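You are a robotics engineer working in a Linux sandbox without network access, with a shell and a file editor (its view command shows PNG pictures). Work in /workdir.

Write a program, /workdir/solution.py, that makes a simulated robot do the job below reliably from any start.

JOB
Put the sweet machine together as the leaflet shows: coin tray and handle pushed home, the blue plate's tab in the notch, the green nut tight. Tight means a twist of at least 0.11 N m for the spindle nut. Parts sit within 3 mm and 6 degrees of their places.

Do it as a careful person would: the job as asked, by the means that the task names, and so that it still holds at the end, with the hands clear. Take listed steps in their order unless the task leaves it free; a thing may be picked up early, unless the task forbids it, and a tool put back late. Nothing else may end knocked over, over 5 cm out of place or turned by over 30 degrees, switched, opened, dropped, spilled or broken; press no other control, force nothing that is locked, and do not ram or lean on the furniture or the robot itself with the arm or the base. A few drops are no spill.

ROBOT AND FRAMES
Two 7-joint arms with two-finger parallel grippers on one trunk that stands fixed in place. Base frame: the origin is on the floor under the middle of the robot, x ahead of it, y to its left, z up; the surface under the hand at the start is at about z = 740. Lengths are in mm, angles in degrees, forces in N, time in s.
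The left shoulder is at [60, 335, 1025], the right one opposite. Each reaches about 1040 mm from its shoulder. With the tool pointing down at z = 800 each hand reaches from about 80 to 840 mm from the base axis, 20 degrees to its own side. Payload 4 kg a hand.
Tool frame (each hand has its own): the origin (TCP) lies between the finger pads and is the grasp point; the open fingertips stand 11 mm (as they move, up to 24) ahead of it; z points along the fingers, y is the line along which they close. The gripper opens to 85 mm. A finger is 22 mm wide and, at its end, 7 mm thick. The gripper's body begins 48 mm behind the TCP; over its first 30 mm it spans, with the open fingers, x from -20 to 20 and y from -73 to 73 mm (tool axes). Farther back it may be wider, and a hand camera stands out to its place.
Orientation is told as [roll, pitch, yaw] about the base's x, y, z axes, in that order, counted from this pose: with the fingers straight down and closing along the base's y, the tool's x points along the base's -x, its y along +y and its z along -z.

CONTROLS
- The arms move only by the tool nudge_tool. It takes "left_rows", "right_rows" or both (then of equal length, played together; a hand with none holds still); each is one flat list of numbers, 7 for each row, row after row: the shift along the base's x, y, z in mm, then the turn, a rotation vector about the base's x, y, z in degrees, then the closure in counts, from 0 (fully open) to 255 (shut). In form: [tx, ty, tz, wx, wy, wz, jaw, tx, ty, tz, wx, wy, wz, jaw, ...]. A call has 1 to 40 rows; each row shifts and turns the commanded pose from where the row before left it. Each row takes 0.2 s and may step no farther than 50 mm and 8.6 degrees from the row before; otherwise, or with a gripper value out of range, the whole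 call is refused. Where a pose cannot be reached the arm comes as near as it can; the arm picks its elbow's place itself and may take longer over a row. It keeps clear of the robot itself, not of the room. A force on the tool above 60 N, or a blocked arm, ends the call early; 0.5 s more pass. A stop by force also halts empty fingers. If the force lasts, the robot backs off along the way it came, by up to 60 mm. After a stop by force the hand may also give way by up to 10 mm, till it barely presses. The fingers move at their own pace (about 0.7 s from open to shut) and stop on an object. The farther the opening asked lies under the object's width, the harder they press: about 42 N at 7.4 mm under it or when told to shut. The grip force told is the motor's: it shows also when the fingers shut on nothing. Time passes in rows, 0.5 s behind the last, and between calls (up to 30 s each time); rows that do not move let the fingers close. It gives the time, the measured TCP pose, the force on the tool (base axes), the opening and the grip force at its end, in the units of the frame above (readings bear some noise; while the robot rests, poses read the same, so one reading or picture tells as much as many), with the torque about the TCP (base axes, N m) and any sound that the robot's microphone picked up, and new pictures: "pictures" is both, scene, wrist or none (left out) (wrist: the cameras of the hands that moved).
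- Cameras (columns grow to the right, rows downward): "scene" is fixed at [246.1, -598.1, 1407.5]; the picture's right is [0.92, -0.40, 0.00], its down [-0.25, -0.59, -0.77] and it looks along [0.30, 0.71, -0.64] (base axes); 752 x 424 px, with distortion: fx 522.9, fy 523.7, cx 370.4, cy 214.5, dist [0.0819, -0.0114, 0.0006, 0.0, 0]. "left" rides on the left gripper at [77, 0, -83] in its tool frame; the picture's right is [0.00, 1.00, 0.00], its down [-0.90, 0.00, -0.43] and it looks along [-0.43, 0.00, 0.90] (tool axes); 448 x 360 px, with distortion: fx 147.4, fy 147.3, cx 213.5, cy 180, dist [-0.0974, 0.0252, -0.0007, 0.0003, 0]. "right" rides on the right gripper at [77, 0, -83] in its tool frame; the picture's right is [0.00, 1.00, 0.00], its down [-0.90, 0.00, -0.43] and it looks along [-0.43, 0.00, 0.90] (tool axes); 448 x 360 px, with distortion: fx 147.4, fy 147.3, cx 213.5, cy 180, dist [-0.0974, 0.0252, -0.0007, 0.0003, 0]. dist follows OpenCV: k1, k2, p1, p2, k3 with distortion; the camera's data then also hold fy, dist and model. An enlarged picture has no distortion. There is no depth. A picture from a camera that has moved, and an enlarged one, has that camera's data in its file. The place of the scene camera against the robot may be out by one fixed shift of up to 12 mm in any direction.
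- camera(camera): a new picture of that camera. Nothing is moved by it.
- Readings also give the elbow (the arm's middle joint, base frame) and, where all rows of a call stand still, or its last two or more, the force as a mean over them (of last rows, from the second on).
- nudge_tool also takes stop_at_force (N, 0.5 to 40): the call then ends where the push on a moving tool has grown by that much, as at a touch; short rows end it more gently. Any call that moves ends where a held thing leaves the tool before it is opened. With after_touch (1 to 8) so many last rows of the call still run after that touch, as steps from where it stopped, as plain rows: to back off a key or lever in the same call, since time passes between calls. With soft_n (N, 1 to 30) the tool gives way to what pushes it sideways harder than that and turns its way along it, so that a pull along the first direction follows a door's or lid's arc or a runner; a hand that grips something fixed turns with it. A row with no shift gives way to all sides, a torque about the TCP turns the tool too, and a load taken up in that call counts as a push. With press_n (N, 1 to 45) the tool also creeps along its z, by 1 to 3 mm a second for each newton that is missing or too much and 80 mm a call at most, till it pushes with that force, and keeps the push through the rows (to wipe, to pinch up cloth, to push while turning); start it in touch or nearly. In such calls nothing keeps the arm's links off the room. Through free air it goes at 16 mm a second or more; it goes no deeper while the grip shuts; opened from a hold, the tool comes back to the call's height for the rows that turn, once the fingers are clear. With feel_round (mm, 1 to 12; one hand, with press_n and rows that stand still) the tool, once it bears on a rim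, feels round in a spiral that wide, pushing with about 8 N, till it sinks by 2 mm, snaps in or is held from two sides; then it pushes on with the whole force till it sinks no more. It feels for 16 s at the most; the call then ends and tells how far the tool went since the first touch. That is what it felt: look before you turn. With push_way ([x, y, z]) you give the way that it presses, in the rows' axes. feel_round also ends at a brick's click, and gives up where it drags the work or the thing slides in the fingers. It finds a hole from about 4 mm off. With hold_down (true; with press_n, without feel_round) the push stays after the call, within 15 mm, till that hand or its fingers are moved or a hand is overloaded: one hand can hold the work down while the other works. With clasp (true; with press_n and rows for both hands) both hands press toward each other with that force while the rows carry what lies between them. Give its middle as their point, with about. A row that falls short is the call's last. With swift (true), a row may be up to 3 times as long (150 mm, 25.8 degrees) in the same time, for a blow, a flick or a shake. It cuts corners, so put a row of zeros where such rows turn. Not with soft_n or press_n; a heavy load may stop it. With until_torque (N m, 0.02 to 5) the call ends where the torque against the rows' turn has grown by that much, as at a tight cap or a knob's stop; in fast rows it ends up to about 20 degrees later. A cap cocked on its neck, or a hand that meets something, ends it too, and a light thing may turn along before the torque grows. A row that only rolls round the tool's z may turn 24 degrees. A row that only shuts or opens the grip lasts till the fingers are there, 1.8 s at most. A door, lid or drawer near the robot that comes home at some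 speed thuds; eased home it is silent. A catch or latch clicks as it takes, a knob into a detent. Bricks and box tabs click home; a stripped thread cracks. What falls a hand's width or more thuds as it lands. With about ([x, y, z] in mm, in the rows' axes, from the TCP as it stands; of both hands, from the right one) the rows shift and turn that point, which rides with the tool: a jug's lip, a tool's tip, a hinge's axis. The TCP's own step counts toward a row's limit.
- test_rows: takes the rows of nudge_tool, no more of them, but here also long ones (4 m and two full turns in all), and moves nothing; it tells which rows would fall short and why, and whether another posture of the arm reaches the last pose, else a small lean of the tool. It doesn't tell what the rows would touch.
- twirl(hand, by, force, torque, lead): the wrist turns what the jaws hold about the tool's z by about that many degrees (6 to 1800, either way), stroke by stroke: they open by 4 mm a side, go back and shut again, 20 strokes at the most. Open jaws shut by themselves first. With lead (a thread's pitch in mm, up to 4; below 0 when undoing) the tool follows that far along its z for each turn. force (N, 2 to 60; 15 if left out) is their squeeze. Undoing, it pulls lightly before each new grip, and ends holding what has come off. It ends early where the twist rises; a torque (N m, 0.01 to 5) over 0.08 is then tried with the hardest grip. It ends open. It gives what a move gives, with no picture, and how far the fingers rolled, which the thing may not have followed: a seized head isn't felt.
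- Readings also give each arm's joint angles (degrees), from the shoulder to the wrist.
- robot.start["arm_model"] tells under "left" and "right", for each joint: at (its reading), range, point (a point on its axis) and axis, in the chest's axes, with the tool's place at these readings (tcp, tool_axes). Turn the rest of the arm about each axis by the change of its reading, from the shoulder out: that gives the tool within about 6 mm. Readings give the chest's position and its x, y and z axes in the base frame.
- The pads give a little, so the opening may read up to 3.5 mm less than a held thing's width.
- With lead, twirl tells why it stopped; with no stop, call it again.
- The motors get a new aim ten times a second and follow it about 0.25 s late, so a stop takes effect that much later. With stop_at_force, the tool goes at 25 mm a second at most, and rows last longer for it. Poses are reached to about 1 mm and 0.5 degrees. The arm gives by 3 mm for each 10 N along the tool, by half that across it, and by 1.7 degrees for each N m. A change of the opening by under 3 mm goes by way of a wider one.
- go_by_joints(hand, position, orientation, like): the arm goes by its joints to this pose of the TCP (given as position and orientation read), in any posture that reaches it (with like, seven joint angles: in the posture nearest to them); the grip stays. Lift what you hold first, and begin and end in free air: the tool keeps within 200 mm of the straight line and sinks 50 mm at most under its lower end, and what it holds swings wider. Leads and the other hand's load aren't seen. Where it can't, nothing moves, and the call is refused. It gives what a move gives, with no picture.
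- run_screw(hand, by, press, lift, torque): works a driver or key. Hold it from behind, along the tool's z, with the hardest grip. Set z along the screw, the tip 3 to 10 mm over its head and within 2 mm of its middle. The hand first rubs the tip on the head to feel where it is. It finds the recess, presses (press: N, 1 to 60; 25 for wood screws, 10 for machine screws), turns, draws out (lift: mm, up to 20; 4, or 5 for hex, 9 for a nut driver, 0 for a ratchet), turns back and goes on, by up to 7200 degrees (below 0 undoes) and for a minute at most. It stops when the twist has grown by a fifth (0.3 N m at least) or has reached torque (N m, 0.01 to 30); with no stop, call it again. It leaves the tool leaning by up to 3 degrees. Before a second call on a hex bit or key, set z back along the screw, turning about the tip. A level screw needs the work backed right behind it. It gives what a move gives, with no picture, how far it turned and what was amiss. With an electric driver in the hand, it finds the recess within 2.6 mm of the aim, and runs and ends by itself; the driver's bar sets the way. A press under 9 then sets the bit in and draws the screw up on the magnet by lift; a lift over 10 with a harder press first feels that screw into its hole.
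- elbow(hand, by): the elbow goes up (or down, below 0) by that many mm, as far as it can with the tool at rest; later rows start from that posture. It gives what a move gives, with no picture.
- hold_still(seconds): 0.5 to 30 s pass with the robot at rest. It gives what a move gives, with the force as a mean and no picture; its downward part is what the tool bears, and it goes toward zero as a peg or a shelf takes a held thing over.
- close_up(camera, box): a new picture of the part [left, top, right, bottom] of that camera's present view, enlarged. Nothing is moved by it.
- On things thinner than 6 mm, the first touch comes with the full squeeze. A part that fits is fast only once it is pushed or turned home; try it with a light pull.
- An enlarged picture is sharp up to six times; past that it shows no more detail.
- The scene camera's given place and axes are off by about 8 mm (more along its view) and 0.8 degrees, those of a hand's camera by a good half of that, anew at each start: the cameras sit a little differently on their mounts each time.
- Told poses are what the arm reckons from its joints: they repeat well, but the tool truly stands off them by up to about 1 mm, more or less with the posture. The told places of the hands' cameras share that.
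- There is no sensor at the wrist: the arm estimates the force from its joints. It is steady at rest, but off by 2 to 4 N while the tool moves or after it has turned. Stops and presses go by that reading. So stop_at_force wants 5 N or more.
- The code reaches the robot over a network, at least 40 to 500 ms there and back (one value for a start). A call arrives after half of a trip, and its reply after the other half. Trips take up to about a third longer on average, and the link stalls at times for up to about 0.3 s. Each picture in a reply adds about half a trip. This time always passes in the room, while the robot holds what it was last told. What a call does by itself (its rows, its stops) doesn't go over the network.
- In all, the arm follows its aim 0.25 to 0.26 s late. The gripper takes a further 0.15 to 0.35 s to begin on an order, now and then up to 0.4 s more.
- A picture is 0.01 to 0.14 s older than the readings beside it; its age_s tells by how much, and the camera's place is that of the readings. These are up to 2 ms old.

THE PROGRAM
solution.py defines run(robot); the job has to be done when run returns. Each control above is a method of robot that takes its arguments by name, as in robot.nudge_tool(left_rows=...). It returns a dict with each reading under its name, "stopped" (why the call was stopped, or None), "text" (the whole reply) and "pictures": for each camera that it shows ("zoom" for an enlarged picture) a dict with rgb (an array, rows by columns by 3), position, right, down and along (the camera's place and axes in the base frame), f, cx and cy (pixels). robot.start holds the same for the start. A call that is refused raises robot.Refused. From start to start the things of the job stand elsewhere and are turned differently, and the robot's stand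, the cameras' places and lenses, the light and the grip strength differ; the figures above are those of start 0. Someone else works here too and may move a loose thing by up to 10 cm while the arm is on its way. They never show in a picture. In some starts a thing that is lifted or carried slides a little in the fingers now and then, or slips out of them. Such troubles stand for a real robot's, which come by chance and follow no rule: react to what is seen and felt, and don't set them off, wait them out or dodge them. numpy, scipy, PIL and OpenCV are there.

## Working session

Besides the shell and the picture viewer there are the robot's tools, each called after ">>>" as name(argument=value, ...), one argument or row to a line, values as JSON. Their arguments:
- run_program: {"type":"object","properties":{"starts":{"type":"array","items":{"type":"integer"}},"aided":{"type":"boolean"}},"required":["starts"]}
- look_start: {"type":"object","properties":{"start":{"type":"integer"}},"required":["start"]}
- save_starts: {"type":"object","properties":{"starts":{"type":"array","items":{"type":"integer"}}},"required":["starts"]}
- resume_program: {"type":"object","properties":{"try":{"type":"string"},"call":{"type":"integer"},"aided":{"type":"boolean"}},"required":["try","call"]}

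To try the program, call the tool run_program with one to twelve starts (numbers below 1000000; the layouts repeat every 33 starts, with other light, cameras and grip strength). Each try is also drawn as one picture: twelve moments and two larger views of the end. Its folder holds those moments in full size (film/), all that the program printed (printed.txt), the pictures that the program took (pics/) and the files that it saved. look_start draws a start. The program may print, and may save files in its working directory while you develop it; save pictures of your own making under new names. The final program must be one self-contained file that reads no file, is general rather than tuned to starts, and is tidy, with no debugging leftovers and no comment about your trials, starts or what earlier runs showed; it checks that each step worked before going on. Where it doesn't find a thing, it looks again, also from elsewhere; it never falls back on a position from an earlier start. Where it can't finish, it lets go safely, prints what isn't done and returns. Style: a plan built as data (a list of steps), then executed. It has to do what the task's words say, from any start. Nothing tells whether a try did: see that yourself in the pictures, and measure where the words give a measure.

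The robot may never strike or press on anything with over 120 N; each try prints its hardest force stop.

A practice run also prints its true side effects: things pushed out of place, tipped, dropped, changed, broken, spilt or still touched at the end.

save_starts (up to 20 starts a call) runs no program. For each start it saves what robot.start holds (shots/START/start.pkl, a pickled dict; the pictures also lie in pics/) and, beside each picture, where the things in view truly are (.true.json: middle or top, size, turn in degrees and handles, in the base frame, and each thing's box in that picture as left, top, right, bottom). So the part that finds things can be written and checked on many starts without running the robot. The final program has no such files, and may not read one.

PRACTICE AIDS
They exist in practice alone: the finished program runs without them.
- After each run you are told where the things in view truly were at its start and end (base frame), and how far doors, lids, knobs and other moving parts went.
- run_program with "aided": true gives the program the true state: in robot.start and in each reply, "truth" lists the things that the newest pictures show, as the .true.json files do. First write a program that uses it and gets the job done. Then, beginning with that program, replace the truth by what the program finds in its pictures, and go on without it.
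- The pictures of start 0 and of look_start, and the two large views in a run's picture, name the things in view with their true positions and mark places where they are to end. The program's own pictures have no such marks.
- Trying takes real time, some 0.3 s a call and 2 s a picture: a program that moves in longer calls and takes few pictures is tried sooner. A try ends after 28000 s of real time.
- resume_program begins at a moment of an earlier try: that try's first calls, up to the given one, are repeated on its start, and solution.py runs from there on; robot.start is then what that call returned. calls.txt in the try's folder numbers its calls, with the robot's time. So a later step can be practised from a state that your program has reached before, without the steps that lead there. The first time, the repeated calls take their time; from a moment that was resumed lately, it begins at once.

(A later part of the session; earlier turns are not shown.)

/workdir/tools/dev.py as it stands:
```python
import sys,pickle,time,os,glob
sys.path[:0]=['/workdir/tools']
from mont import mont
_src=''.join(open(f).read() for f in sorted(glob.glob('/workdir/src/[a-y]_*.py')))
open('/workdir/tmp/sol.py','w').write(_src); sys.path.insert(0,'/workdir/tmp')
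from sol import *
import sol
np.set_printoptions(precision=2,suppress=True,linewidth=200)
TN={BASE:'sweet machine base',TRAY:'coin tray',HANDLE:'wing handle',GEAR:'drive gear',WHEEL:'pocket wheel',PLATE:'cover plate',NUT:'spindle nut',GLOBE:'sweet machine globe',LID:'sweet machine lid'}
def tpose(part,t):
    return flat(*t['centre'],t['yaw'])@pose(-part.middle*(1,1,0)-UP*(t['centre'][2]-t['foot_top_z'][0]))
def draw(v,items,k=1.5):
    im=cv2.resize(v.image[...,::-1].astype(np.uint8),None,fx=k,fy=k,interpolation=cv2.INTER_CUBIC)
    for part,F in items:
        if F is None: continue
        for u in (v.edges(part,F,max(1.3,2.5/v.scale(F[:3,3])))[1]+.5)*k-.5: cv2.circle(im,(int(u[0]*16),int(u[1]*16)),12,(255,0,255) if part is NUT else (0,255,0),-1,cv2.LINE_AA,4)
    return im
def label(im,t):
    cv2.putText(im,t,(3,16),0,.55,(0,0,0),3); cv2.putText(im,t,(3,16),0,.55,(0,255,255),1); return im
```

```bash
cd /workdir && cat src/c_vision.py src/d_arm.py
```

```text
# ---------------------------------------------------------------- seeing

Sighting = namedtuple("Sighting", "score frame")
NOTHING = Sighting(0.0, None)
SURE = 0.72

# How far a pose may be from its guess: along x, y, z and about x, y, z.
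ON_TABLE = (20, 20, 0.3, 0.02, 0.02, 20)
UPRIGHT = (20, 20, 6, 0.02, 0.02, 20)
LOOSE = (20, 20, 5, 3, 3, 20)
HELD_FLAT = (3, 0.5, 3, 0.02, 5, 0.02)
HELD_ROUND = (3, 0.5, 3, 0.1, 5, 8)
MOUNT_PLAY = (5, 5, 8, 0.6, 0.6, 0.6)


class View:
    """An undistorted picture, its camera's pose, and the (shape, pose) pairs that hide things in it."""

    def __init__(self, picture, mount, screens=()):
        self.image = cv2.GaussianBlur(picture["rgb"].astype(np.float32), (0, 0), 0.8)
        self.focal, self.centre = picture["f"], np.array([picture["cx"], picture["cy"]]) - 0.5
        self.camera = camera_pose(picture) @ mount
        self.screens = list(screens)

    def pixels(self, points):
        local = carry(inverse(self.camera), points)
        return local[..., :2] / np.maximum(local[..., 2:], 1) * self.focal + self.centre

    def scale(self, points):
        """Pixels per mm near these points."""
        return self.focal / max(np.mean(carry(inverse(self.camera), points)[..., 2]), 1)

    def on_level(self, pixels, height):
        rays = (pixels - self.centre) / self.focal @ self.camera[:3, :2].T + self.camera[:3, 2]
        return self.camera[:3, 3] + rays * (height - self.camera[2, 3]) / rays[..., 2:]

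    def within(self, pixels):
        return np.all((pixels > 3) & (pixels < np.array(self.image.shape[1::-1]) - 4), -1)

    def shows(self, points):
        shown = self.within(self.pixels(points))
        for shape, frame in self.screens:
            back = inverse(frame)
            shown &= ~hidden_by(shape, carry(back, points), carry(back, self.camera[:3, 3]))
        return shown

    def edges(self, part, frame, pitch=1.3, coarse=False):
        """Points on a part's edges in sight, their pixels and the unit vectors across them."""
        eye = carry(inverse(frame), self.camera[:3, 3])
        points, along = visible_edges(part.bulk if coarse else part.shape, eye, pitch, part.opaque)
        points, ahead = carry(frame, points), carry(frame, points + 0.1 * along)
        shown = self.shows(points)
        pixels = self.pixels(points[shown])
        return points[shown], pixels, unit(self.pixels(ahead[shown]) - pixels)[:, ::-1] * (1, -1)

    def nearest_edges(self, pixels, across, reach):
        """How far across each pixel the likeliest edge lies, and how distinct it is (0 to 1)."""
        steps = np.arange(-int(reach) - 3, int(reach) + 4)
        lines = pixels[:, None] + steps[:, None] * across[:, None]
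        along = across[:, None, ::-1] * (1, -1)
        profile = np.mean([sample(self.image, lines + side * along) for side in (-1.5, 0, 1.5)], 0)
        slope = length(profile[:, 2:] - profile[:, :-2]) / 2
        before, here, after = slope[:, :-2], slope[:, 1:-1], slope[:, 2:]
        peaks = (here > before) & (here >= after) & (here > 2.5)
        peaks &= here > 0.3 * cv2.dilate(slope, np.ones((1, 9)))[:, 1:-1]
        offsets = np.where(peaks, steps[2:-2] + 0.5 * (before - after) / np.minimum(before - 2 * here + after, -1e-6), 0)
        best = np.arange(len(pixels)), np.argmax(peaks * here / (here + 10) * np.exp(-(offsets / reach) ** 2), 1)
        return offsets[best], (peaks * here / (here + 6))[best]

    def edge_field(self, shrink):
        """For each pixel of a shrunk copy, a complex number: an edge's distinctness and twice its angle."""
        image = np.sqrt(cv2.resize(self.image, None, fx=shrink, fy=shrink, interpolation=cv2.INTER_AREA))
        field = np.sum((cv2.Sobel(image, -1, 1, 0) + 1j * cv2.Sobel(image, -1, 0, 1)) ** 2, -1)
        return field / (np.abs(field) + 6)


def camera_pose(picture):
    axes = Rotation.from_matrix(np.transpose([picture["right"], picture["down"], picture["along"]]))
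    return pose(picture["position"], axes.as_rotvec(degrees=True))


def sample(image, pixels):
    return cv2.remap(image, pixels.astype(np.float32), None, cv2.INTER_LINEAR, borderMode=cv2.BORDER_REPLICATE)


def shifted(pivot, change):
    """The motion that shifts and turns a pivot frame by six numbers in its own axes."""
    return pivot @ pose(change[:3], change[3:6]) @ inverse(pivot)


def agreement(view, part, frame):
    """How well the picture bears out a part's edges, in place and in direction; about 1 where it is right."""
    points, pixels, across = view.edges(part, frame)
    if len(points) < 30:
        return 0.0
    tolerance, shrink = max(0.8, 0.5 * view.scale(points)), min(1.0, 1 / view.scale(points))
    offsets, weights = view.nearest_edges(pixels, across, tolerance)
    field = view.edge_field(shrink)
    found = sample(np.dstack([field.real, field.imag]), (pixels[None] + 0.5) * shrink - 0.5)[0] @ (1, 1j)
    in_place, in_direction = (weights > 0) & (np.abs(offsets) < tolerance), (found * (across @ (1, -1j)) ** 2).real
    return float(np.mean(in_place + in_direction) / 2 / part.clarity)


def fit(views, part, guess, spread, reaches, pivot=None):
    """Moves a guessed pose onto the pictures' edges, searching ever less far (reaches, in mm).

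    With twelve numbers in spread, the last six let the camera move on its mount.
    Gives the pose and all the numbers' changes.
    """
    pivot = pose(guess[:3, 3]) if pivot is None else pivot
    stiffness = 1 / np.square(spread, dtype=float)
    change = np.zeros(len(spread))

    def placed(view, numbers):
        frame = shifted(pivot, numbers) @ guess
        return inverse(shifted(view.camera, numbers[6:])) @ frame if len(numbers) > 6 else frame

    for reach in reaches:
        equations = []
        for view in views:
            frame = placed(view, change)
            points, pixels, across = view.edges(part, frame, max(1.3, reach / 1.5))
            if len(points) < 10:
                return guess, 0 * change
            scale = view.scale(points)
            span = max(1.5, reach * scale)
            offsets, weights = view.nearest_edges(pixels, across, span)
            own = carry(inverse(frame), points)
            slopes = [np.sum((view.pixels(carry(placed(view, change + step), own)) - pixels) * across, 1) / 0.01
                      for step in 0.01 * np.eye(len(change))]
            equations.append((np.transpose(slopes) / span, offsets / span, weights * (span / scale / 0.5) ** 2))
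        slopes, offsets, weights = joined(equations)
        step = 0 * change
        for width in (0.6, 0.6, 0.6, 0.3, 0.3, 0.3, 0.3):
            weighted = slopes.T * weights / (1 + ((offsets - slopes @ step) / width) ** 2) ** 2
            step = np.linalg.solve(weighted @ slopes + np.diag(stiffness), weighted @ offsets - stiffness * change)
        change = change + step
    return shifted(pivot, change) @ guess, change


def best_fit(view, part, guesses, spread, pivot=None):
    frames = [fit([view], part, guess, spread, reaches, pivot)[0]
              for guess in guesses for reaches in ((3, 2, 1.3, 0.8, 0.5), (1, 0.7, 0.5))]
    return max((Sighting(agreement(view, part, frame), frame) for frame in frames),
               key=lambda sighting: sighting.score, default=NOTHING)


def slide(view, part, guesses, reach):
    """Slides each guessed pose level, up to reach, to where its edges match; the best come first."""
    middle = carry(guesses[0], part.middle)
    shrink = min(1.0, 0.8 / view.scale(middle))
    span = int(reach * view.scale(middle) * shrink) + 1
    windows = np.lib.stride_tricks.sliding_window_view(np.pad(view.edge_field(shrink), span), (2 * span + 1,) * 2)
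    found = []
    for guess in guesses:
        _, pixels, across = view.edges(part, guess, part.size / 12, coarse=shrink > 0.7)
        if len(pixels) >= 20:
            columns, rows = np.minimum((pixels * shrink).astype(int), np.array(windows.shape[1::-1]) - 1).T
            match = np.tensordot((across @ (1, -1j)) ** 2, windows[rows, columns], 1).real / len(pixels)
            shift = (np.array(cv2.minMaxLoc(np.ascontiguousarray(match))[3]) - span) / shrink
            middle = carry(guess, part.middle)
            found.append(Sighting(match.max(), pose(view.on_level(view.pixels(middle) + shift, middle[2]) - middle) @ guess))
    return sorted(found, key=lambda sighting: -sighting.score)


def turned(part, frame, swing):
    """A pose, turned in small steps up to swing either way about the upright through the part's middle."""
    pivot, swing = pose(carry(frame, part.middle)), min(swing, part.period / 2)
    yaws = np.unique(np.linspace(-swing, swing, max(7, int(swing / 3.7) + 1)))
    return [shifted(pivot, (0, 0, 0, 0, 0, yaw)) @ frame for yaw in yaws]


def recognise(view, part, guess, reach, spread=ON_TABLE, swing=180):
    """Finds a part that is up to reach from a guessed pose and turned from it by up to swing."""
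    rough = slide(view, part, turned(part, guess, swing), reach)
    guesses = [again.frame for first in rough[:3] for again in slide(view, part, [first.frame], reach / 3)]
    found = best_fit(view, part, guesses, spread)
    if part is BASE and swing > 45 and found.score:
        return best_fit(view, part, [notch_behind(view, found.frame)], spread)
    return found


def notch_behind(view, frame):
    """Of a base pose's four quarter turns, that which has its notch where the chrome ring is broken."""
    def chrome(quarter):
        red, green, _ = sample(view.image, view.pixels(carry(quarter, [[(x, 51.4, RING_TOP) for x in (-4, 0, 4)]]))).T
        return np.mean((green + 8) / (red + 8))
    return min((frame @ flat(yaw=yaw) for yaw in range(0, 360, 90)), key=chrome)


CELL = 4.0
GRID = np.stack(np.meshgrid(np.arange(220, 940, CELL), np.arange(-520, 520, CELL), [TABLE], indexing="ij"), -1)[:, :, 0]


def colour_map(view, colour, height=0.0):
    """For each cell of the table, how nearly the picture shows this colour at a height over it."""
    def tones(points):
        pixels = view.pixels(points)
        red, green, blue = np.moveaxis(np.log(sample(view.image, pixels) + 8), -1, 0)
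        return np.stack([green, red - green, blue - green], -1), view.within(pixels)

    tone, inside = tones(GRID + height * UP)
    ahead = inside & (np.abs(GRID[..., 0] - 540) < 140) & (np.abs(GRID[..., 1] - 50) < 200)
    if not ahead.any():
        return np.zeros(inside.shape)
    tone = tone - np.median(tone[ahead], 0)
    low, high = np.transpose(colour)
    return inside * np.prod(1 - ramp(np.maximum(low - tone, tone - high), 0, np.array([0.2, 0.07, 0.07])), -1)


def ring_mean(cells, inner, outer):
    """For each cell, the mean over those between two distances from it."""
    steps = CELL * np.arange(-int(outer / CELL), int(outer / CELL) + 1)
    distances = np.hypot(steps, steps[:, None])
    ring = (distances >= inner) & (distances <= outer)
    return cv2.filter2D(cells.astype(float), -1, ring / ring.sum(), borderType=cv2.BORDER_CONSTANT)


def candidates(view, part):
    """Upright poses at the patches that have the part's colour and about its outline, likeliest first."""
    likeness = colour_map(view, part.colour, part.middle[2])
    core = (0, 0.8 * part.radius) if part.opaque else (0.7 * part.radius, 1.1 * part.radius)
    ring = 1.1 * part.size, 1.3 * part.size + 10
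    patches = ring_mean(likeness, *core) * (1 - ring_mean(likeness, *ring)) ** 2
    patches *= 0.3 + ring_mean(colour_map(view, BARE, part.middle[2]), *ring)
    peaks = (patches == cv2.dilate(patches, np.ones((int(1.5 * part.radius / CELL) | 1,) * 2))) & (patches > 0.03)
    found = []
    for cell in np.argwhere(peaks)[np.argsort(-patches[peaks])[:4 if part.period == 360 else 8]]:
        guesses = turned(part, pose(GRID[tuple(cell)] - part.middle * (1, 1, 0)), 180)
        found += [Sighting(best.score * patches[tuple(cell)] ** 0.3, best.frame)
                  for best in slide(view, part, guesses, 0.7 * part.size)[:1]]
    return sorted(found, key=lambda sighting: -sighting.score)


# ---------------------------------------------------------------- the arms

class Trouble(Exception):
    """Something that a step needs did not come about."""


UPPER_ARM, FOREARM, WRIST_TO_TCP = 420.8, 314.4, 309.5
NEAREST, FARTHEST = 265.0, 722.0


def raised(frame, height):
    return pose(height * UP) @ frame


def heading_of(tool):
    """How far a tool is turned about the upright, whatever its lean."""
    return np.degrees(np.arctan2(tool[1, 0] + tool[0, 1], tool[0, 0] - tool[1, 1]))


def between(start, goal, step, winding=None, turn_step=7.5):
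    """Tool poses along a straight line; on the way the tool turns about the upright by winding."""
    winding = wrap(heading_of(goal) - heading_of(start)) if winding is None else winding
    shift, lean = goal[:3, 3] - start[:3, 3], turn_of(flat(yaw=-winding) @ goal @ inverse(start))
    count = int(max(length(shift) / step, np.hypot(winding, length(lean)) / turn_step)) + 1
    return [flat(*(start[:3, 3] + share * shift), share * winding) @ pose(turn=share * lean) @ pose(turn=turn_of(start))
            for share in np.arange(1, count + 1) / count]


class Arm:
    """One arm with its hand and camera: tool is the measured pose, aim the commanded one."""

    def __init__(self, robot, side):
        self.robot, self.side, self.outward = robot, side, 1 if side == "left" else -1
        self.shoulder = np.array([60.0, 335.0 * self.outward, 1025.0])
        self.rest = pointing((330, 430 * self.outward, 1090))
        self.note(robot.start)
        self.aim, self.opening = self.tool, self.gap
        self.lens = robot.start["pictures"][side]
        self.bracket, self.mount = inverse(self.tool) @ camera_pose(self.lens), np.eye(4)

    def note(self, reply):
        turn = Rotation.from_euler("xyz", reply[self.side + "_orientation"], degrees=True)
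        self.tool = pose(reply[self.side + "_position"], turn.as_rotvec(degrees=True)) @ pose(turn=(0, 180, 0))
        self.gap, self.joints = reply[self.side + "_finger_gap"], reply[self.side + "_joint angles"]
        self.twist = reply[self.side + "_ft_torque"][2]

    def wrist(self, tool):
        """From the shoulder to the middle of the wrist."""
        return tool[:3, 3] - WRIST_TO_TCP * tool[:3, 2] - self.shoulder

    def bearing(self, tool):
        x, y, _ = self.wrist(tool)
        return np.degrees(np.arctan2(y, x))

    def strain(self, tool):
        """How awkward a pose is for the arm; infinite where it is out of reach."""
        wrist = self.wrist(tool)
        distance, bearing = length(wrist), self.bearing(tool)
        roll = abs(wrap(heading_of(tool) - bearing))
        if not NEAREST < distance < FARTHEST or roll > 145 or wrist[0] < 120:
            return np.inf
        slope = np.arcsin(wrist[2] / distance) - np.arccos(
            (FOREARM ** 2 + distance ** 2 - UPPER_ARM ** 2) / (2 * FOREARM * distance))
        bend = np.degrees(np.arccos(tool[:3, 2] @ (np.cos(slope) * around(bearing) + np.sin(slope) * UP)))
        if bend > 108:
            return np.inf
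        return ramp(distance, 670, FARTHEST) + ramp(distance, 330, NEAREST) + ramp(roll, 60, 145) ** 2 + ramp(bend, 20, 0)

    def within_reach(self, tool):
        """The pose, shifted level as far as is needed to bring it within the arm's length."""
        x, y, z = self.wrist(tool)
        limits = np.sqrt(np.maximum(np.array([NEAREST, FARTHEST]) ** 2 - z ** 2, 0))
        return pose((np.clip(np.hypot(x, y), *limits) - np.hypot(x, y)) * around(self.bearing(tool))) @ tool

    def windings(self, goal):
        """The two ways to turn to a goal's heading; first that which leaves the last joint nearer its middle."""
        roll = -self.outward * (self.joints[6] + 0.5 * self.joints[4]) + self.bearing(self.tool) - self.bearing(goal)
        short = wrap(heading_of(goal) - heading_of(self.aim))
        return sorted((short, short - np.copysign(360, short)), key=lambda winding: abs(roll + winding))

    def rows(self, start, path):
        jaw = int(np.clip(round(3 * (85 - self.opening)), 0, 255))
        return {self.side + "_rows": [
            float(number) for before, after in zip([start] + path, path)
            for number in (*(after[:3, 3] - before[:3, 3]), *turn_of(after @ inverse(before)), jaw)]}

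    def can_follow(self, path):
        stride = len(path) // 40 + 1
        return "every row is in reach" in self.robot.test_rows(**self.rows(self.aim, path[::-stride][::-1]))

    def follow(self, path, **options):
        """Goes through tool poses, a row for each; gives why it stopped early, if it did."""
        for first in range(0, len(path), 40):
            piece = path[first:first + 40]
            reply = self.robot.nudge_tool(**self.rows(self.aim, piece), **options)
            self.note(reply)
            astray = length(self.tool[:3, 3] - piece[-1][:3, 3]) > 25 or length(turn_of(inverse(self.tool) @ piece[-1])) > 8
            self.aim = self.tool if reply["stopped"] or astray else piece[-1]
            if reply["stopped"] or astray:
                return reply["stopped"] or "the arm fell short"
        return None

    def move(self, goal, step=20, **options):
        return self.follow(between(self.aim, goal, step) + [goal], **options)

    def repose(self, goal):
        """Goes to a pose in free air by the joints, in a posture with the wrist unwound."""
        bearing = self.bearing(goal)
        roll = -self.outward * wrap(heading_of(goal) - bearing)
        angles = Rotation.from_matrix((goal @ pose(turn=(0, 180, 0)))[:3, :3]).as_euler("xyz", degrees=True)
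        self.note(self.robot.go_by_joints(hand=self.side, position=goal[:3, 3].tolist(), orientation=angles.tolist(),
                                          like=[float(-self.outward * bearing), 25, 0, 80, 0, 75, float(roll)]))
        self.aim = self.tool

    def settle(self, goal):
        """Goes to a pose in free air and takes out most of what is left over."""
        self.move(goal, 5)
        for _ in range(2):
            left_over = goal[:3, 3] - self.tool[:3, 3]
            if length(left_over) > 0.7:
                self.aim = pose(-0.5 * left_over) @ goal
                self.move(goal)

    def open(self, opening):
        """Sets the fingers' opening; 0 shuts them with full force."""
        self.opening = opening
        self.follow([self.aim])

    def look(self, bounds, screens):
        picture = self.robot.close_up(camera=self.side, box=[float(edge) for edge in bounds])["pictures"]["zoom"]
        return View(picture, self.mount, [(finger_shape(self.gap, 1.5), self.tool), *screens])

    def look_wide(self):
        height, width = self.lens["rgb"].shape[:2]
        return self.look((self.lens["cx"] - 0.325 * width, 0, self.lens["cx"] + 0.325 * width, 0.65 * height), ())

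    def look_at(self, point, radius, screens):
        """An enlarged view of a ball around a point."""
        local = carry(inverse(self.tool @ self.bracket @ self.mount), point)
        ray, size = local[:2] / local[2], np.array(self.lens["rgb"].shape[1::-1])
        bent = ray * np.polyval([*self.lens["dist"][1::-1], 1], ray @ ray)
        half = size * np.clip(radius * self.lens["f"] / local[2] / size[1], 1 / 12, 0.4)
        middle = np.clip(bent * self.lens["f"] + (self.lens["cx"], self.lens["cy"]), half, size - half)
        return self.look((*(middle - half), *(middle + half)), screens)
```

```bash
cd /workdir && cat src/e_plan.py src/z_dev.py tools/tr.sh tools/sv.py tools/ed.py
```

```text
# ---------------------------------------------------------------- choosing grasps and places

Grasp = namedtuple("Grasp", "cost arm grip spin")
Stand = namedtuple("Stand", "cost frame room blockers")

HOVER = 55.0
TALLEST_STRANGER = TABLE + 215
RUNS = {TRAY: 108.0, HANDLE: 22.0}
BASE_OUTLINE = [(-68, -68, 0), (-25, -94, 0), (25, -94, 0), (68, -68, 0), (68, 68, 0), (-68, 68, 0)]


def cells_of(points):
    return np.clip(np.round((points - GRID[0, 0])[..., :2] / CELL), 0, np.array(GRID.shape[:2]) - 1).astype(np.int32)


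def cover(points):
    """The table's cells within the outline of these points."""
    return cv2.fillConvexPoly(np.zeros(GRID.shape[:2], np.uint8), cv2.convexHull(cells_of(points)[:, ::-1].copy()), 1) > 0


def depth_in(cells):
    return CELL * np.minimum(cv2.distanceTransform(cells.astype(np.uint8), cv2.DIST_L2, 5), 250)


def lookup(cells, points):
    return cells[tuple(np.moveaxis(cells_of(points), -1, 0))]


def glide(start, goal, count):
    """Level poses from one to another."""
    shift, turn = goal[:3, 3] - start[:3, 3], wrap(yaw_of(goal) - yaw_of(start))
    return [flat(*(start[:3, 3] + share * shift), yaw_of(start) + share * turn) for share in np.linspace(0, 1, count)]


class Layout:
    """Where the parts are, where the table is bare, and where things of no concern to the job may stand."""

    def __init__(self, arms):
        self.arms, self.frames = arms, {}
        self.bare_depth, self.strange_depth = np.zeros(GRID.shape[:2]), np.full(GRID.shape[:2], 99.0)
        self.strange, self.work_area = self.strange_depth > 0, None

    def map_table(self, views):
        skins = [carry(frame, part.skin) for part, frame in self.frames.items()]
        under = np.any([cover(points) for points in skins], 0)
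        hidden = np.any([cover(view.on_level(view.pixels(points), TABLE)) for view in views for points in skins], 0)
        bare = depth_in(~under) < 10
        for view in views:
            shade = np.log(sample(view.image, view.pixels(GRID)) + 8)
            even = cv2.morphologyEx(shade, cv2.MORPH_GRADIENT, np.ones((3, 3))).max(-1) < 0.22
            bare |= even & (colour_map(view, BARE) > 0.5)
        free = cv2.medianBlur((bare | (depth_in(~hidden) < 14)).astype(np.uint8), 5) > 0
        regions = cv2.connectedComponents((depth_in(free) > 12).astype(np.uint8))[1]
        free = depth_in(~np.isin(regions, regions[under & (regions > 0)])) < 14
        if self.work_area is None:
            self.work_area = cover(np.vstack(skins + [arm.shoulder for arm in self.arms]))
        outside = depth_in(~self.work_area)
        self.strange = depth_in(~free) > CELL
        self.bare_depth = depth_in(free & (depth_in(~bare) < 10) & (outside < 45))
        self.strange_depth = depth_in(~(self.work_area | (free & bare))) + 0.3 * outside

    def screens(self, seen):
        return [(part.bulk, frame) for part, frame in self.frames.items() if part is not seen and part.opaque]

    def clearance(self, points, ignored=None):
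        """How near points come to the parts, up to 40."""
        least = 40.0
        for part, frame in self.frames.items():
            near = points[length(points - carry(frame, part.middle)) < part.size + least]
            if part is not ignored and len(near):
                least = min(least, distance_to(part.bulk, carry(inverse(frame), near)).min())
        return least

    def straying(self, points):
        """How far low points reach in among things that are not the job's."""
        return lookup(self.strange_depth, points[points[:, 2] < TALLEST_STRANGER]).max(initial=0)

    def crowding(self, tool, opening, ignored=None):
        """How cramped the hand is in a pose; infinite where it would touch."""
        points = carry(tool, hand_skin(opening))
        room = self.clearance(points, ignored)
        if room < 1.5 or points[:, 2].min() < TABLE - 1:
            return np.inf
        return 3 * ramp(room, 15, 0) ** 2 + self.straying(points) / 20

    def lifted_clear(self, path, body):
        """A path of the tool, raised until the body that it carries clears everything."""
        allowed = max(self.straying(carry(end, body)) for end in (path[0], path[-1])) + 10
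        height = min(path[0][2, 3], path[-1][2, 3])
        while True:
            path = [raised(tool, max(height - tool[2, 3], 0)) for tool in path]
            points = np.vstack([carry(tool, body) for tool in path])
            if points[:, 2].min() > TABLE + 25 and self.straying(points) <= allowed and self.clearance(points) > 18:
                return path
            height += 10

    def best_grasp(self, part, frame, route, favourite):
        """The easiest way to take a part from a pose along a route of poses, spun as its symmetry allows."""
        known, spins = {}, range(0, 360, max(part.period, 30))

        def cost(arm, tool, opening):
            key = arm.side, (np.round(tool, 2) + 0.0).tobytes()
            if key not in known:
                strain = max(arm.strain(tool), arm.strain(raised(tool, 25)))
                known[key] = strain if np.isinf(strain) else strain + self.crowding(tool, opening, part)
            return known[key]

        best = Grasp(np.inf, None, None, None)
        for arm, grip in product(self.arms, part.grips):
            taking = grip.cost + cost(arm, frame @ grip.tool, grip.opening) + 0.3 * (arm is not favourite)
            for spin in spins if taking < best.cost else ():
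                tools = [goal @ flat(yaw=spin) @ grip.tool for goal in route]
                total = (taking + max(cost(arm, tool, grip.opening) for tool in tools)
                         + abs(wrap(heading_of(tools[0]) - heading_of(frame @ grip.tool))) / 360)
                if total < best.cost:
                    best = Grasp(total, arm, grip, flat(yaw=spin))
        return best

    def free_spots(self, part, frame, kept_free):
        """Poses for a part on bare table, clear of the others and of the cells kept free; the handiest first."""
        taken = np.any([cover(carry(place, other.skin)) for other, place in self.frames.items() if other is not part], 0)
        room = np.minimum(np.minimum(depth_in(~taken), self.bare_depth), depth_in(~kept_free) + 9)
        middles, found = GRID[::3, ::3][room[::3, ::3] > 20], []
        for turn in (0, 30, -30, 60, -60, 90, -90) if part.period == 360 else (0,):
            upright = flat(yaw=turn + (-90 if part in (TRAY, HANDLE) else yaw_of(frame))) @ pose(-part.middle * (1, 1, 0))
            least = lookup(room, middles + carry(upright, part.skin)[:, None]).min(0, initial=99)
            costs = length((middles - frame[:3, 3])[:, :2]) / 150 + 3 * ramp(least, 35, 10) + abs(turn) / 90
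            found += [(cost, middle, upright) for cost, middle in zip(costs[least > 10], middles[least > 10])]
        return [pose(middle) @ upright for _, middle, upright in sorted(found, key=lambda option: option[0])[:300]]

    def stand_strain(self, stand, part):
        """How awkward a part is to put on, in its first grip, with the base standing so."""
        frame = pose(stand[:3, 3] + 25 * UP) if part is NUT else stand
        tools = [frame @ flat(y=-run) @ part.seat @ part.grips[0].tool for run in (RUNS.get(part, 0), 0)]
        return (min(max(arm.strain(tool) for tool in tools) for arm in self.arms) / 2
                + self.straying(carry(tools[0], hand_skin(32))) / 30)

    def best_stand(self, loose):
        """Where the base should stand for the next steps, the cells which that needs, and the parts in the way.

        While the tray is loose the front has to be free; after that the nut has to be in reach from straight above.
        """
        base = self.frames[BASE]
        options = [(0.0, base)] + [
            (1.5 + np.hypot(x, y) / 80 + abs(wrap(yaw - yaw_of(base))) / 120, flat(*(base[:3, 3] + (x, y, 0)), yaw))
            for x, y, yaw in product(range(-160, 61, 20), range(-120, 121, 20), (yaw_of(base), *range(-150, -29, 15)))]
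        cells = {part: cover(carry(self.frames[part], part.skin)) for part in loose}
        best = Stand(np.inf, None, None, None)
        for cost, stand in sorted(options, key=lambda option: option[0]):
            if cost >= best.cost:
                break
            slack = 0 if stand is base else 8
            nut_cost = self.stand_strain(pose((slack, 0, 0)) @ stand, NUT)
            if TRAY in loose:
                cost += min(nut_cost, 2.5) + self.stand_strain(stand, TRAY) + self.stand_strain(stand, HANDLE)
            else:
                cost += nut_cost
            if cost >= best.cost:
                continue
            lane, elbow_room = (cover(carry(stand, bar(half + slack, -run - slack, -60, 0, 1).corners)) & (TRAY in loose)
                                for half, run in ((41, 200), (75, 300)))
            poses = [base] + glide(flat(*stand[:3, 3], yaw_of(base)), stand, 9)
            swept = cover(np.vstack([carry(frame, BASE_OUTLINE) for frame in poses])) & (stand is not base)
            blockers = [part for part in loose if np.any(
                cells[part] & (swept if part is TRAY else swept | elbow_room if part in (GLOBE, LID) else swept | lane))]
            cost += sum(0.6 + (part.size / 55) ** 3 for part in blockers) + np.sum(self.strange & (swept | lane)) / 3
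            if cost < best.cost and all(self.free_spots(part, self.frames[part], swept | lane) for part in blockers):
                best = Stand(cost, stand, swept | lane, sorted(blockers, key=lambda part: -part.size))
        return best




# ---- development logging (not part of the final program)
import pickle as _pk, time as _tm, traceback as _tb
_S = dict(t=0, calls=0, depth=0, views=[], t0=_tm.time(), truth={}, job=None, troubles=0)
_TN = {BASE:'sweet machine base',TRAY:'coin tray',HANDLE:'wing handle',GEAR:'drive gear',WHEEL:'pocket wheel',PLATE:'cover plate',NUT:'spindle nut',GLOBE:'sweet machine globe',LID:'sweet machine lid'}
def _f(a, n=1): return '[' + ' '.join('%.*f' % (n, x) for x in np.ravel(a)) + ']'
def _P(F):
    if F is None: return 'None'
    return _f(F[:3,3]) + (' h%.1f t%.1f' % (heading_of(F), 180-lean_of(F)) if F[2,2] < 0 else ' y%.1f l%.1f' % (yaw_of(F), lean_of(F)))
def _s(a):
    if isinstance(a, Part): return a.name
    if isinstance(a, Arm): return a.side
    if isinstance(a, np.ndarray): return _P(a) if a.shape == (4,4) else _f(a) if a.size < 13 else 'arr'
    if isinstance(a, float): return '%.2f' % a
    if isinstance(a, Stand): return 'Stand(%.1f %s %s)' % (a.cost, _P(a.frame), _s(a.blockers))
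    if isinstance(a, (list, tuple)): return '(' + ','.join(map(_s, a)) + ')' if len(a) < 8 else 'list%d' % len(a)
    return str(a)[:90] if isinstance(a, (str, int, type(None), np.bool_)) else '.'
def _log(*a):
    with open('trace.txt', 'a') as f: print('%6.1f %4d %4d %s' % (_S['t'], _tm.time()-_S['t0'], _S['calls'], ' '*_S['depth']) + ' '.join(map(str, a)), file=f)
def _wrap(cls, name):
    fn = getattr(cls, name)
    def w(self, *a, **k):
        _log('>', name, *map(_s, a)); _S['depth'] += 1
        try: r = fn(self, *a, **k)
        except Trouble as e:
            if not hasattr(e, 'seen'): e.seen = 1; _log('TROUBLE', e); _S['troubles'] += 1
            raise
        finally: _S['depth'] -= 1
        if r is not None: _log('<', name, _s(r))
        if name == 'measure_load':
            d = self.load.held @ self.load.grasp.grip.tool; _log('  HELD', self.load.part.name, _f(self.load.held[:3,3]-inverse(self.load.grasp.grip.tool)[:3,3], 2), _f(turn_of(d)))
        return r
    setattr(cls, name, w)
for _n in [n for n in vars(Assembly) if not n.startswith('_') and n not in ('use','checked','view_of','place','route','fitting_grasp','search','tool_at')]: _wrap(Assembly, _n)
for _n in ('best_stand',): _wrap(Layout, _n)
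PLAN = [st._replace(action=getattr(Assembly, st.action.__name__)) for st in PLAN]
_vi = View.__init__
def _vinit(self, picture, mount, screens=()):
    _vi(self, picture, mount, screens); self.n = len(_S['views']); j = _S['job']
    _S['views'].append(dict(pic={**picture, 'rgb': cv2.imencode('.png', picture['rgb'])[1]}, mount=mount, tool=j.arm.tool, gap=j.arm.gap, side=j.arm.side, fits=[], t=_S['t'],
        frames={p.name: F.copy() for p, F in j.frames.items()}, load=j.load and (j.load.part.name, j.load.held, j.load.grasp.grip.tool), truth=dict(_S['truth'])))
View.__init__ = _vinit
_bf = best_fit
def best_fit(view, part, guesses, spread, pivot=None):
    r = _bf(view, part, guesses, spread, pivot)
    _S['views'][view.n]['fits'].append((part.name, r.score, r.frame, guesses[0] if len(guesses) else None, spread))
    t = _S['truth'].get(_TN[part]); e = ''
    if t and r.frame is not None: e = 'TRUE d%s y%.0f l%.0f' % (_f(carry(r.frame, part.middle*(1,1,0))[:2]-t['centre'][:2]), t['yaw'], t['tilt']) + ' z%.0f' % t['foot_top_z'][0]
    _log('  FIT v%d' % view.n, part.name, '%.2f' % r.score, _P(r.frame), 'n%d' % len(guesses), e)
    return r
_ft = fit
def fit(views, part, guess, spread, reaches, pivot=None):
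    r = _ft(views, part, guess, spread, reaches, pivot)
    if len(spread) > 6: _log('  MOUNT', _f(r[1], 2))
    return r
class _Robot:
    def __init__(self, r): self.r = r; self.start = r.start; self.Refused = r.Refused
    def __getattr__(self, name):
        def call(**k):
            try: r = getattr(self.r, name)(**k)
            except self.r.Refused as e: _log('REFUSED', name, e); raise
            _S['calls'] += 1; _S['t'] = r.get('t', _S['t'])
            if r.get('truth'): _S['truth'].update({t['name']: t for t in r['truth']})
            if name == 'test_rows' and 'every row is in reach' not in r: _log('  TEST', r['text'][:260].replace('\n', ' '))
            if name in ('nudge_tool', 'go_by_joints', 'hold_still'):
                h = k.get('hand') or ('left' if 'left_rows' in k else 'right' if 'right_rows' in k else _S['job'].arm.side); rows = np.reshape(k.get(h+'_rows', []), (-1, 7))
                x = [(q, r[q]) for q in r if not q.startswith(('stopped','left_','right_','chest','right joints','left joints')) and q not in ('text','pictures','truth','t')]
                _log('  .', name[0], h[0], len(rows), _f(rows[:, :3].sum(0)), {q: v for q, v in k.items() if 'rows' not in q and np.size(v) == 1} or '', '->', _f(r[h+'_position']), _f(r[h+'_orientation']), 'e', _f(np.array(r[h+'_position'])-_S['job'].arms[h].aim[:3,3]-rows[:, :3].sum(0)), 'F', _f(r[h+'_ft_force'], 0), 'Tz', r[h+'_ft_torque'][2], 'g', r[h+'_finger_gap'], 'q', _f(r[h+'_joint angles'], 0), (r['stopped'] or '')[11:100], x or '')
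            return r
        return call
_ai = Assembly.__init__
def _ainit(self, robot): _S['job'] = self; _ai(self, robot)
Assembly.__init__ = _ainit
_run = run
def run(robot):
    try: _run(_Robot(robot))
    except Exception: _log(_tb.format_exc()); print(_tb.format_exc()[-700:])
    finally:
        L = _S['job'].layout
        _pk.dump(dict(views=_S['views'], maps=(L.bare_depth, L.strange_depth, L.strange)), open('views.pkl', 'wb')); print('t', _S['t'], 'real', round(_tm.time()-_S['t0']), 'views', len(_S['views']))
#!/bin/bash
# tr.sh run t0 t1 [q]: part of a trace
awk -v a=$2 -v b=$3 '$1>=a && $1<=b' /workdir/runs/$1/trace.txt | grep -v "> measure\|< measure\|> travel\|> offset" | cut -c1-7,13- | sed -E "s/ +/ /g; s/the commanded pose.*//; s/the force on the tool changed by.*/FORCE/; s/'stop_at_force': /saf/; s/\.0([] ])/\1/g" | if [ -z "$4" ]; then sed -E 's/ q \[[^]]*\]//'; else cat; fi | cut -c1-210
# sv.py run views... : overlays of logged fits
from dev import *
PN={p.name:p for p in PARTS}
def load(run):
    D=pickle.load(open(glob.glob(f'/workdir/runs/{run}/views.pkl')[0],'rb')); return D['views']
def view(d,skip=None):
    pic={**d['pic'],'rgb':cv2.imdecode(d['pic']['rgb'],1)}
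    sc=[(finger_shape(d['gap'],1.5),d['tool'])]
    seen=skip or (d['fits'][0][0] if d['fits'] else None)
    if seen:
        sc+=[(PN[n].bulk,F) for n,F in d['frames'].items() if n!=seen and n!='globe']
        if d['load'] and d['load'][0] not in(seen,'globe'): sc.append((PN[d['load'][0]].bulk,d['tool']@d['load'][1]))
    return View(pic,d['mount'],sc)
if __name__=='__main__':
    ims=[];raw=False
    for a in sys.argv[1:]:
        if a=='raw': raw=not raw
        elif 'start' in a: V=load(a)
        else:
            for i in range(int(a.split('-')[0]),int(a.split('-')[-1])+1):
                d=V[i]; v=view(d); f=d['fits'][-1:] 
                ims.append(label(draw(v,[] if raw else [(PN[x[0]],x[2]) for x in f],1),'v%d %s'%(i,' '.join('%s %.2f'%x[:2] for x in f))))
    mont(ims,'/workdir/tmp/a.png',min(len(ims),4 if len(ims)!=6 else 3),1 if len(ims)<=6 else .8)
class F:
    def __init__(s,n): import glob; s.p=glob.glob(f'/workdir/src/{n}_*.py')[0]; s.s=open(s.p).read()
    def r(s,a,b):
        assert s.s.count(a)>=1,('missing',a); s.s=s.s.replace(a,b); s.w(); return s
    def cut(s,a,b,new):
        i=s.s.index(a); j=s.s.index(b,i+1) if b else len(s.s); s.s=s.s[:i]+new+s.s[j:]; s.w(); return s
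    def w(s): open(s.p,'w').write(s.s)
```

```bash
cd /workdir && tools/tr.sh 025_start0 125 175 | cut -c1-200
```

```text
 125.4 97 . n l 1 [0 0 0] -> [358.1 -53.4 769.1] [-0.1 37.9 157.9] e [2 0.7 1.2] F [-2 -1 2] Tz 0.14 g 10 
 125.4 97 > lift
 126.9 98 . n l 5 [0 0 12] -> [358.5 -53.7 781.1] [-0.1 37.9 157.9] e [2.4 0.4 1.2] F [-2 -1 -1] Tz 0.01 g 10 
 129.1 100 . n l 8 [52.1 62.8 66] -> [410.1 9.7 846.6] [-0.1 38.1 172.7] e [1.9 1.1 0.7] F [-2 0 0] Tz -0.06 g 10 
 129.1 101 FIT v40 base 1.18 [616.4 -19.7 740] y-97.6 l0 n3 TRUE d[-0.5 -0.5] y-98 l0 z740
 129.1 102 FIT v41 coin tray 1.21 [466.6 2.8 816.8] y-97.2 l0.1 n1 TRUE d[-0.6 -0.1] y-97 l0 z817
 129.1 102 HELD coin tray [-1.61 -0.28 1.33] [-0 -0 0]
 132 103 . n l 4 [13.4 -2.7 -57.2] -> [422.9 7.2 789.4] [-0.4 38 172.1] e [1.3 1.3 0.7] F [-1 0 1] Tz -0.01 g 10 
 133.3 104 . n l 4 [0 0 -12] -> [423.4 7.2 777.7] [-0.4 38 172.1] e [1.8 1.3 1] F [-2 -2 0] Tz 0.18 g 10 
 135.1 105 . n l 6 [24.3 -3.2 0] -> [447.5 3.9 777.5] [-0.4 38 172.1] e [1.6 1.2 0.8] F [-3 0 0] Tz -0.15 g 10 
 135.1 105 > pass_gate ((0,-83.50,1.50),(0,0,0.10)) .
 135.1 106 FIT v42 coin tray 1.14 [504 -3.2 747.6] y-97.7 l0.3 n1 TRUE d[-0.2 -0.2] y-98 l0 z748
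 135.1 106 HELD coin tray [-1.62 -0.29 1.41] [-0 -0 0]
 136.2 107 . n l 2 [-0 -0 0.1] -> [447.5 3.9 777.6] [-0.3 38 172.1] e [1.7 1.2 0.9] F [-2 0 0] Tz -0.14 g 10 
 137.1 108 . n l 2 [-0.8 -0.6 -0.4] -> [447.3 3 777.4] [-0.4 38 172.1] e [1.5 0.3 0.7] F [-2 -0 -1] Tz -0.08 g 10 
 138.1 109 . n l 2 [-0.7 -0.2 -0.3] -> [447.3 3 777.4] [-0.3 38 172.1] e [1.5 0.3 0.7] F [-2 -1 -1] Tz -0.06 g 10 
 139.6 110 . n l 5 [6.4 -0.9 -0.1] -> [449.5 2.9 777] [-0.5 38 172.2] e [-2.8 1.1 0.4] F [-8 0 0] Tz 0.11 g 10 
 140.8 111 . n l 3 [-6.4 0.9 0.1] -> [446.9 3.1 777.4] [-0.3 38 172.1] e [1.1 0.4 0.7] F [-1 -1 0] Tz 0.01 g 10 
 141.7 112 . n l 2 [-0 0 -0.9] -> [446.7 3.2 776.2] [-0.4 38 172.1] e [0.9 0.5 0.4] F [-0 -1 -0] Tz 0.09 g 10 
 142.6 113 . n l 2 [-0.4 -0.3 -0.2] -> [446.5 2.2 776.4] [-0.3 38 172.1] e [0.7 -0.5 0.6] F [-1 -1 -0] Tz 0.07 g 10 
 143.6 114 . n l 2 [-0.3 0.2 -0.3] -> [445.5 2.6 776.2] [-0.3 38 172.1] e [-0.3 -0.1 0.4] F [-1 -0 -1] Tz 0.06 g 10 
 145.1 115 . n l 5 [6.4 -0.9 -0.1] -> [451.5 1.9 776] [-0.4 38 172.1] e [-0.8 0.1 0.3] F [-3 -0 -1] Tz 0.02 g 10 
 149.9 116 . n l 21 [77.8 -10.3 -1.3] {saf12} -> [528.5 -7.9 774.4] [-0.3 37.9 172.3] e [-1.6 0.6 0] F [-2 0 2] Tz 0.05 g 10 
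 149.9 116 > let_go
 150.8 117 . n l 2 [-1.6 0.6 0] -> [528.4 -7.8 774.4] [-0.3 38 172.2] e [-0.1 0.1 0] F [1 -0 0] Tz 0.04 g 10 
 152 118 . n l 1 [0 0 0] -> [528.4 -7.9 774.4] [-0.3 38 172.2] e [-0.1 0 0] F [1 -0 0] Tz 0.03 g 31.6 
 153.9 119 . n l 7 [0 0 55] -> [528.8 -7.4 829.1] [-0.3 38 172.2] e [0.3 0.5 -0.3] F [1 -1 -0] Tz 0.02 g 31.6 
 153.9 119 > verify coin tray (0,0,0.10)
 153.9 120 FIT v43 base 1.10 [616.4 -19.8 740.1] y-97.7 l0 n3 TRUE d[-0.5 -0.6] y-98 l0 z740
 153.9 121 FIT v44 coin tray 0.61 [574.2 0.4 744.3] y-117.2 l0.2 n1 TRUE d[-11 15.5] y-98 l0 z745
 153.9 121 TROUBLE the coin tray is not where it was
 153.9 121 > recover
 153.9 121 > survey
 159.8 123 . n l 21 [-198.5 437.9 260.6] -> [329.7 430.8 1089.5] [0.2 0.2 179.6] e [-0.3 0.8 -0.5] F [2 -0 -1] Tz -0.22 g 31.6 
 163 125 . n r 13 [160 310 -20] -> [489.1 -119.9 1067.3] [0.2 11 179.8] e [-0.9 0.1 -2.7] F [-3 4 -1] Tz -0.22 g 85.2 
 163 127 FIT v46 base 1.14 [616.9 -18.3 739.6] y172.6 l0 n3 TRUE d[10.1 8.6] y-98 l0 z740
 163 127 FIT v46 base 1.15 [616.9 -18.3 739.5] y-97.4 l0 n1 TRUE d[0 0.8] y-98 l0 z740
 163 128 FIT v47 lid 1.05 [636.1 -171.8 740.2] y-0.7 l0 n1 TRUE d[0.1 0.2] y-178 l0 z740
 163 129 FIT v48 cover plate 1.12 [492.4 -198.1 740] y-108.8 l0 n3 TRUE d[0.1 -0.2] y-109 l0 z740
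 163 130 FIT v49 spindle nut 1.02 [427 -207.8 740] y13.9 l0 n3 TRUE d[-0 0.2] y-76 l0 z740
 163 131 FIT v50 wing handle 1.12 [380.3 34 740] y-89.8 l0 n3 TRUE d[0.2 -1] y-90 l0 z740
 173.7 133 . n r 13 [-160 -310 20] -> [329.1 -430.5 1087.7] [0.2 0.1 -180] e [-0.9 -0.5 -2.3] F [-4 5 -3] Tz -0.22 g 85.2 
```

```bash
cd /workdir && python3 tools/sv.py 025_start0 42-44 raw 44
```

```text
(no output)
```

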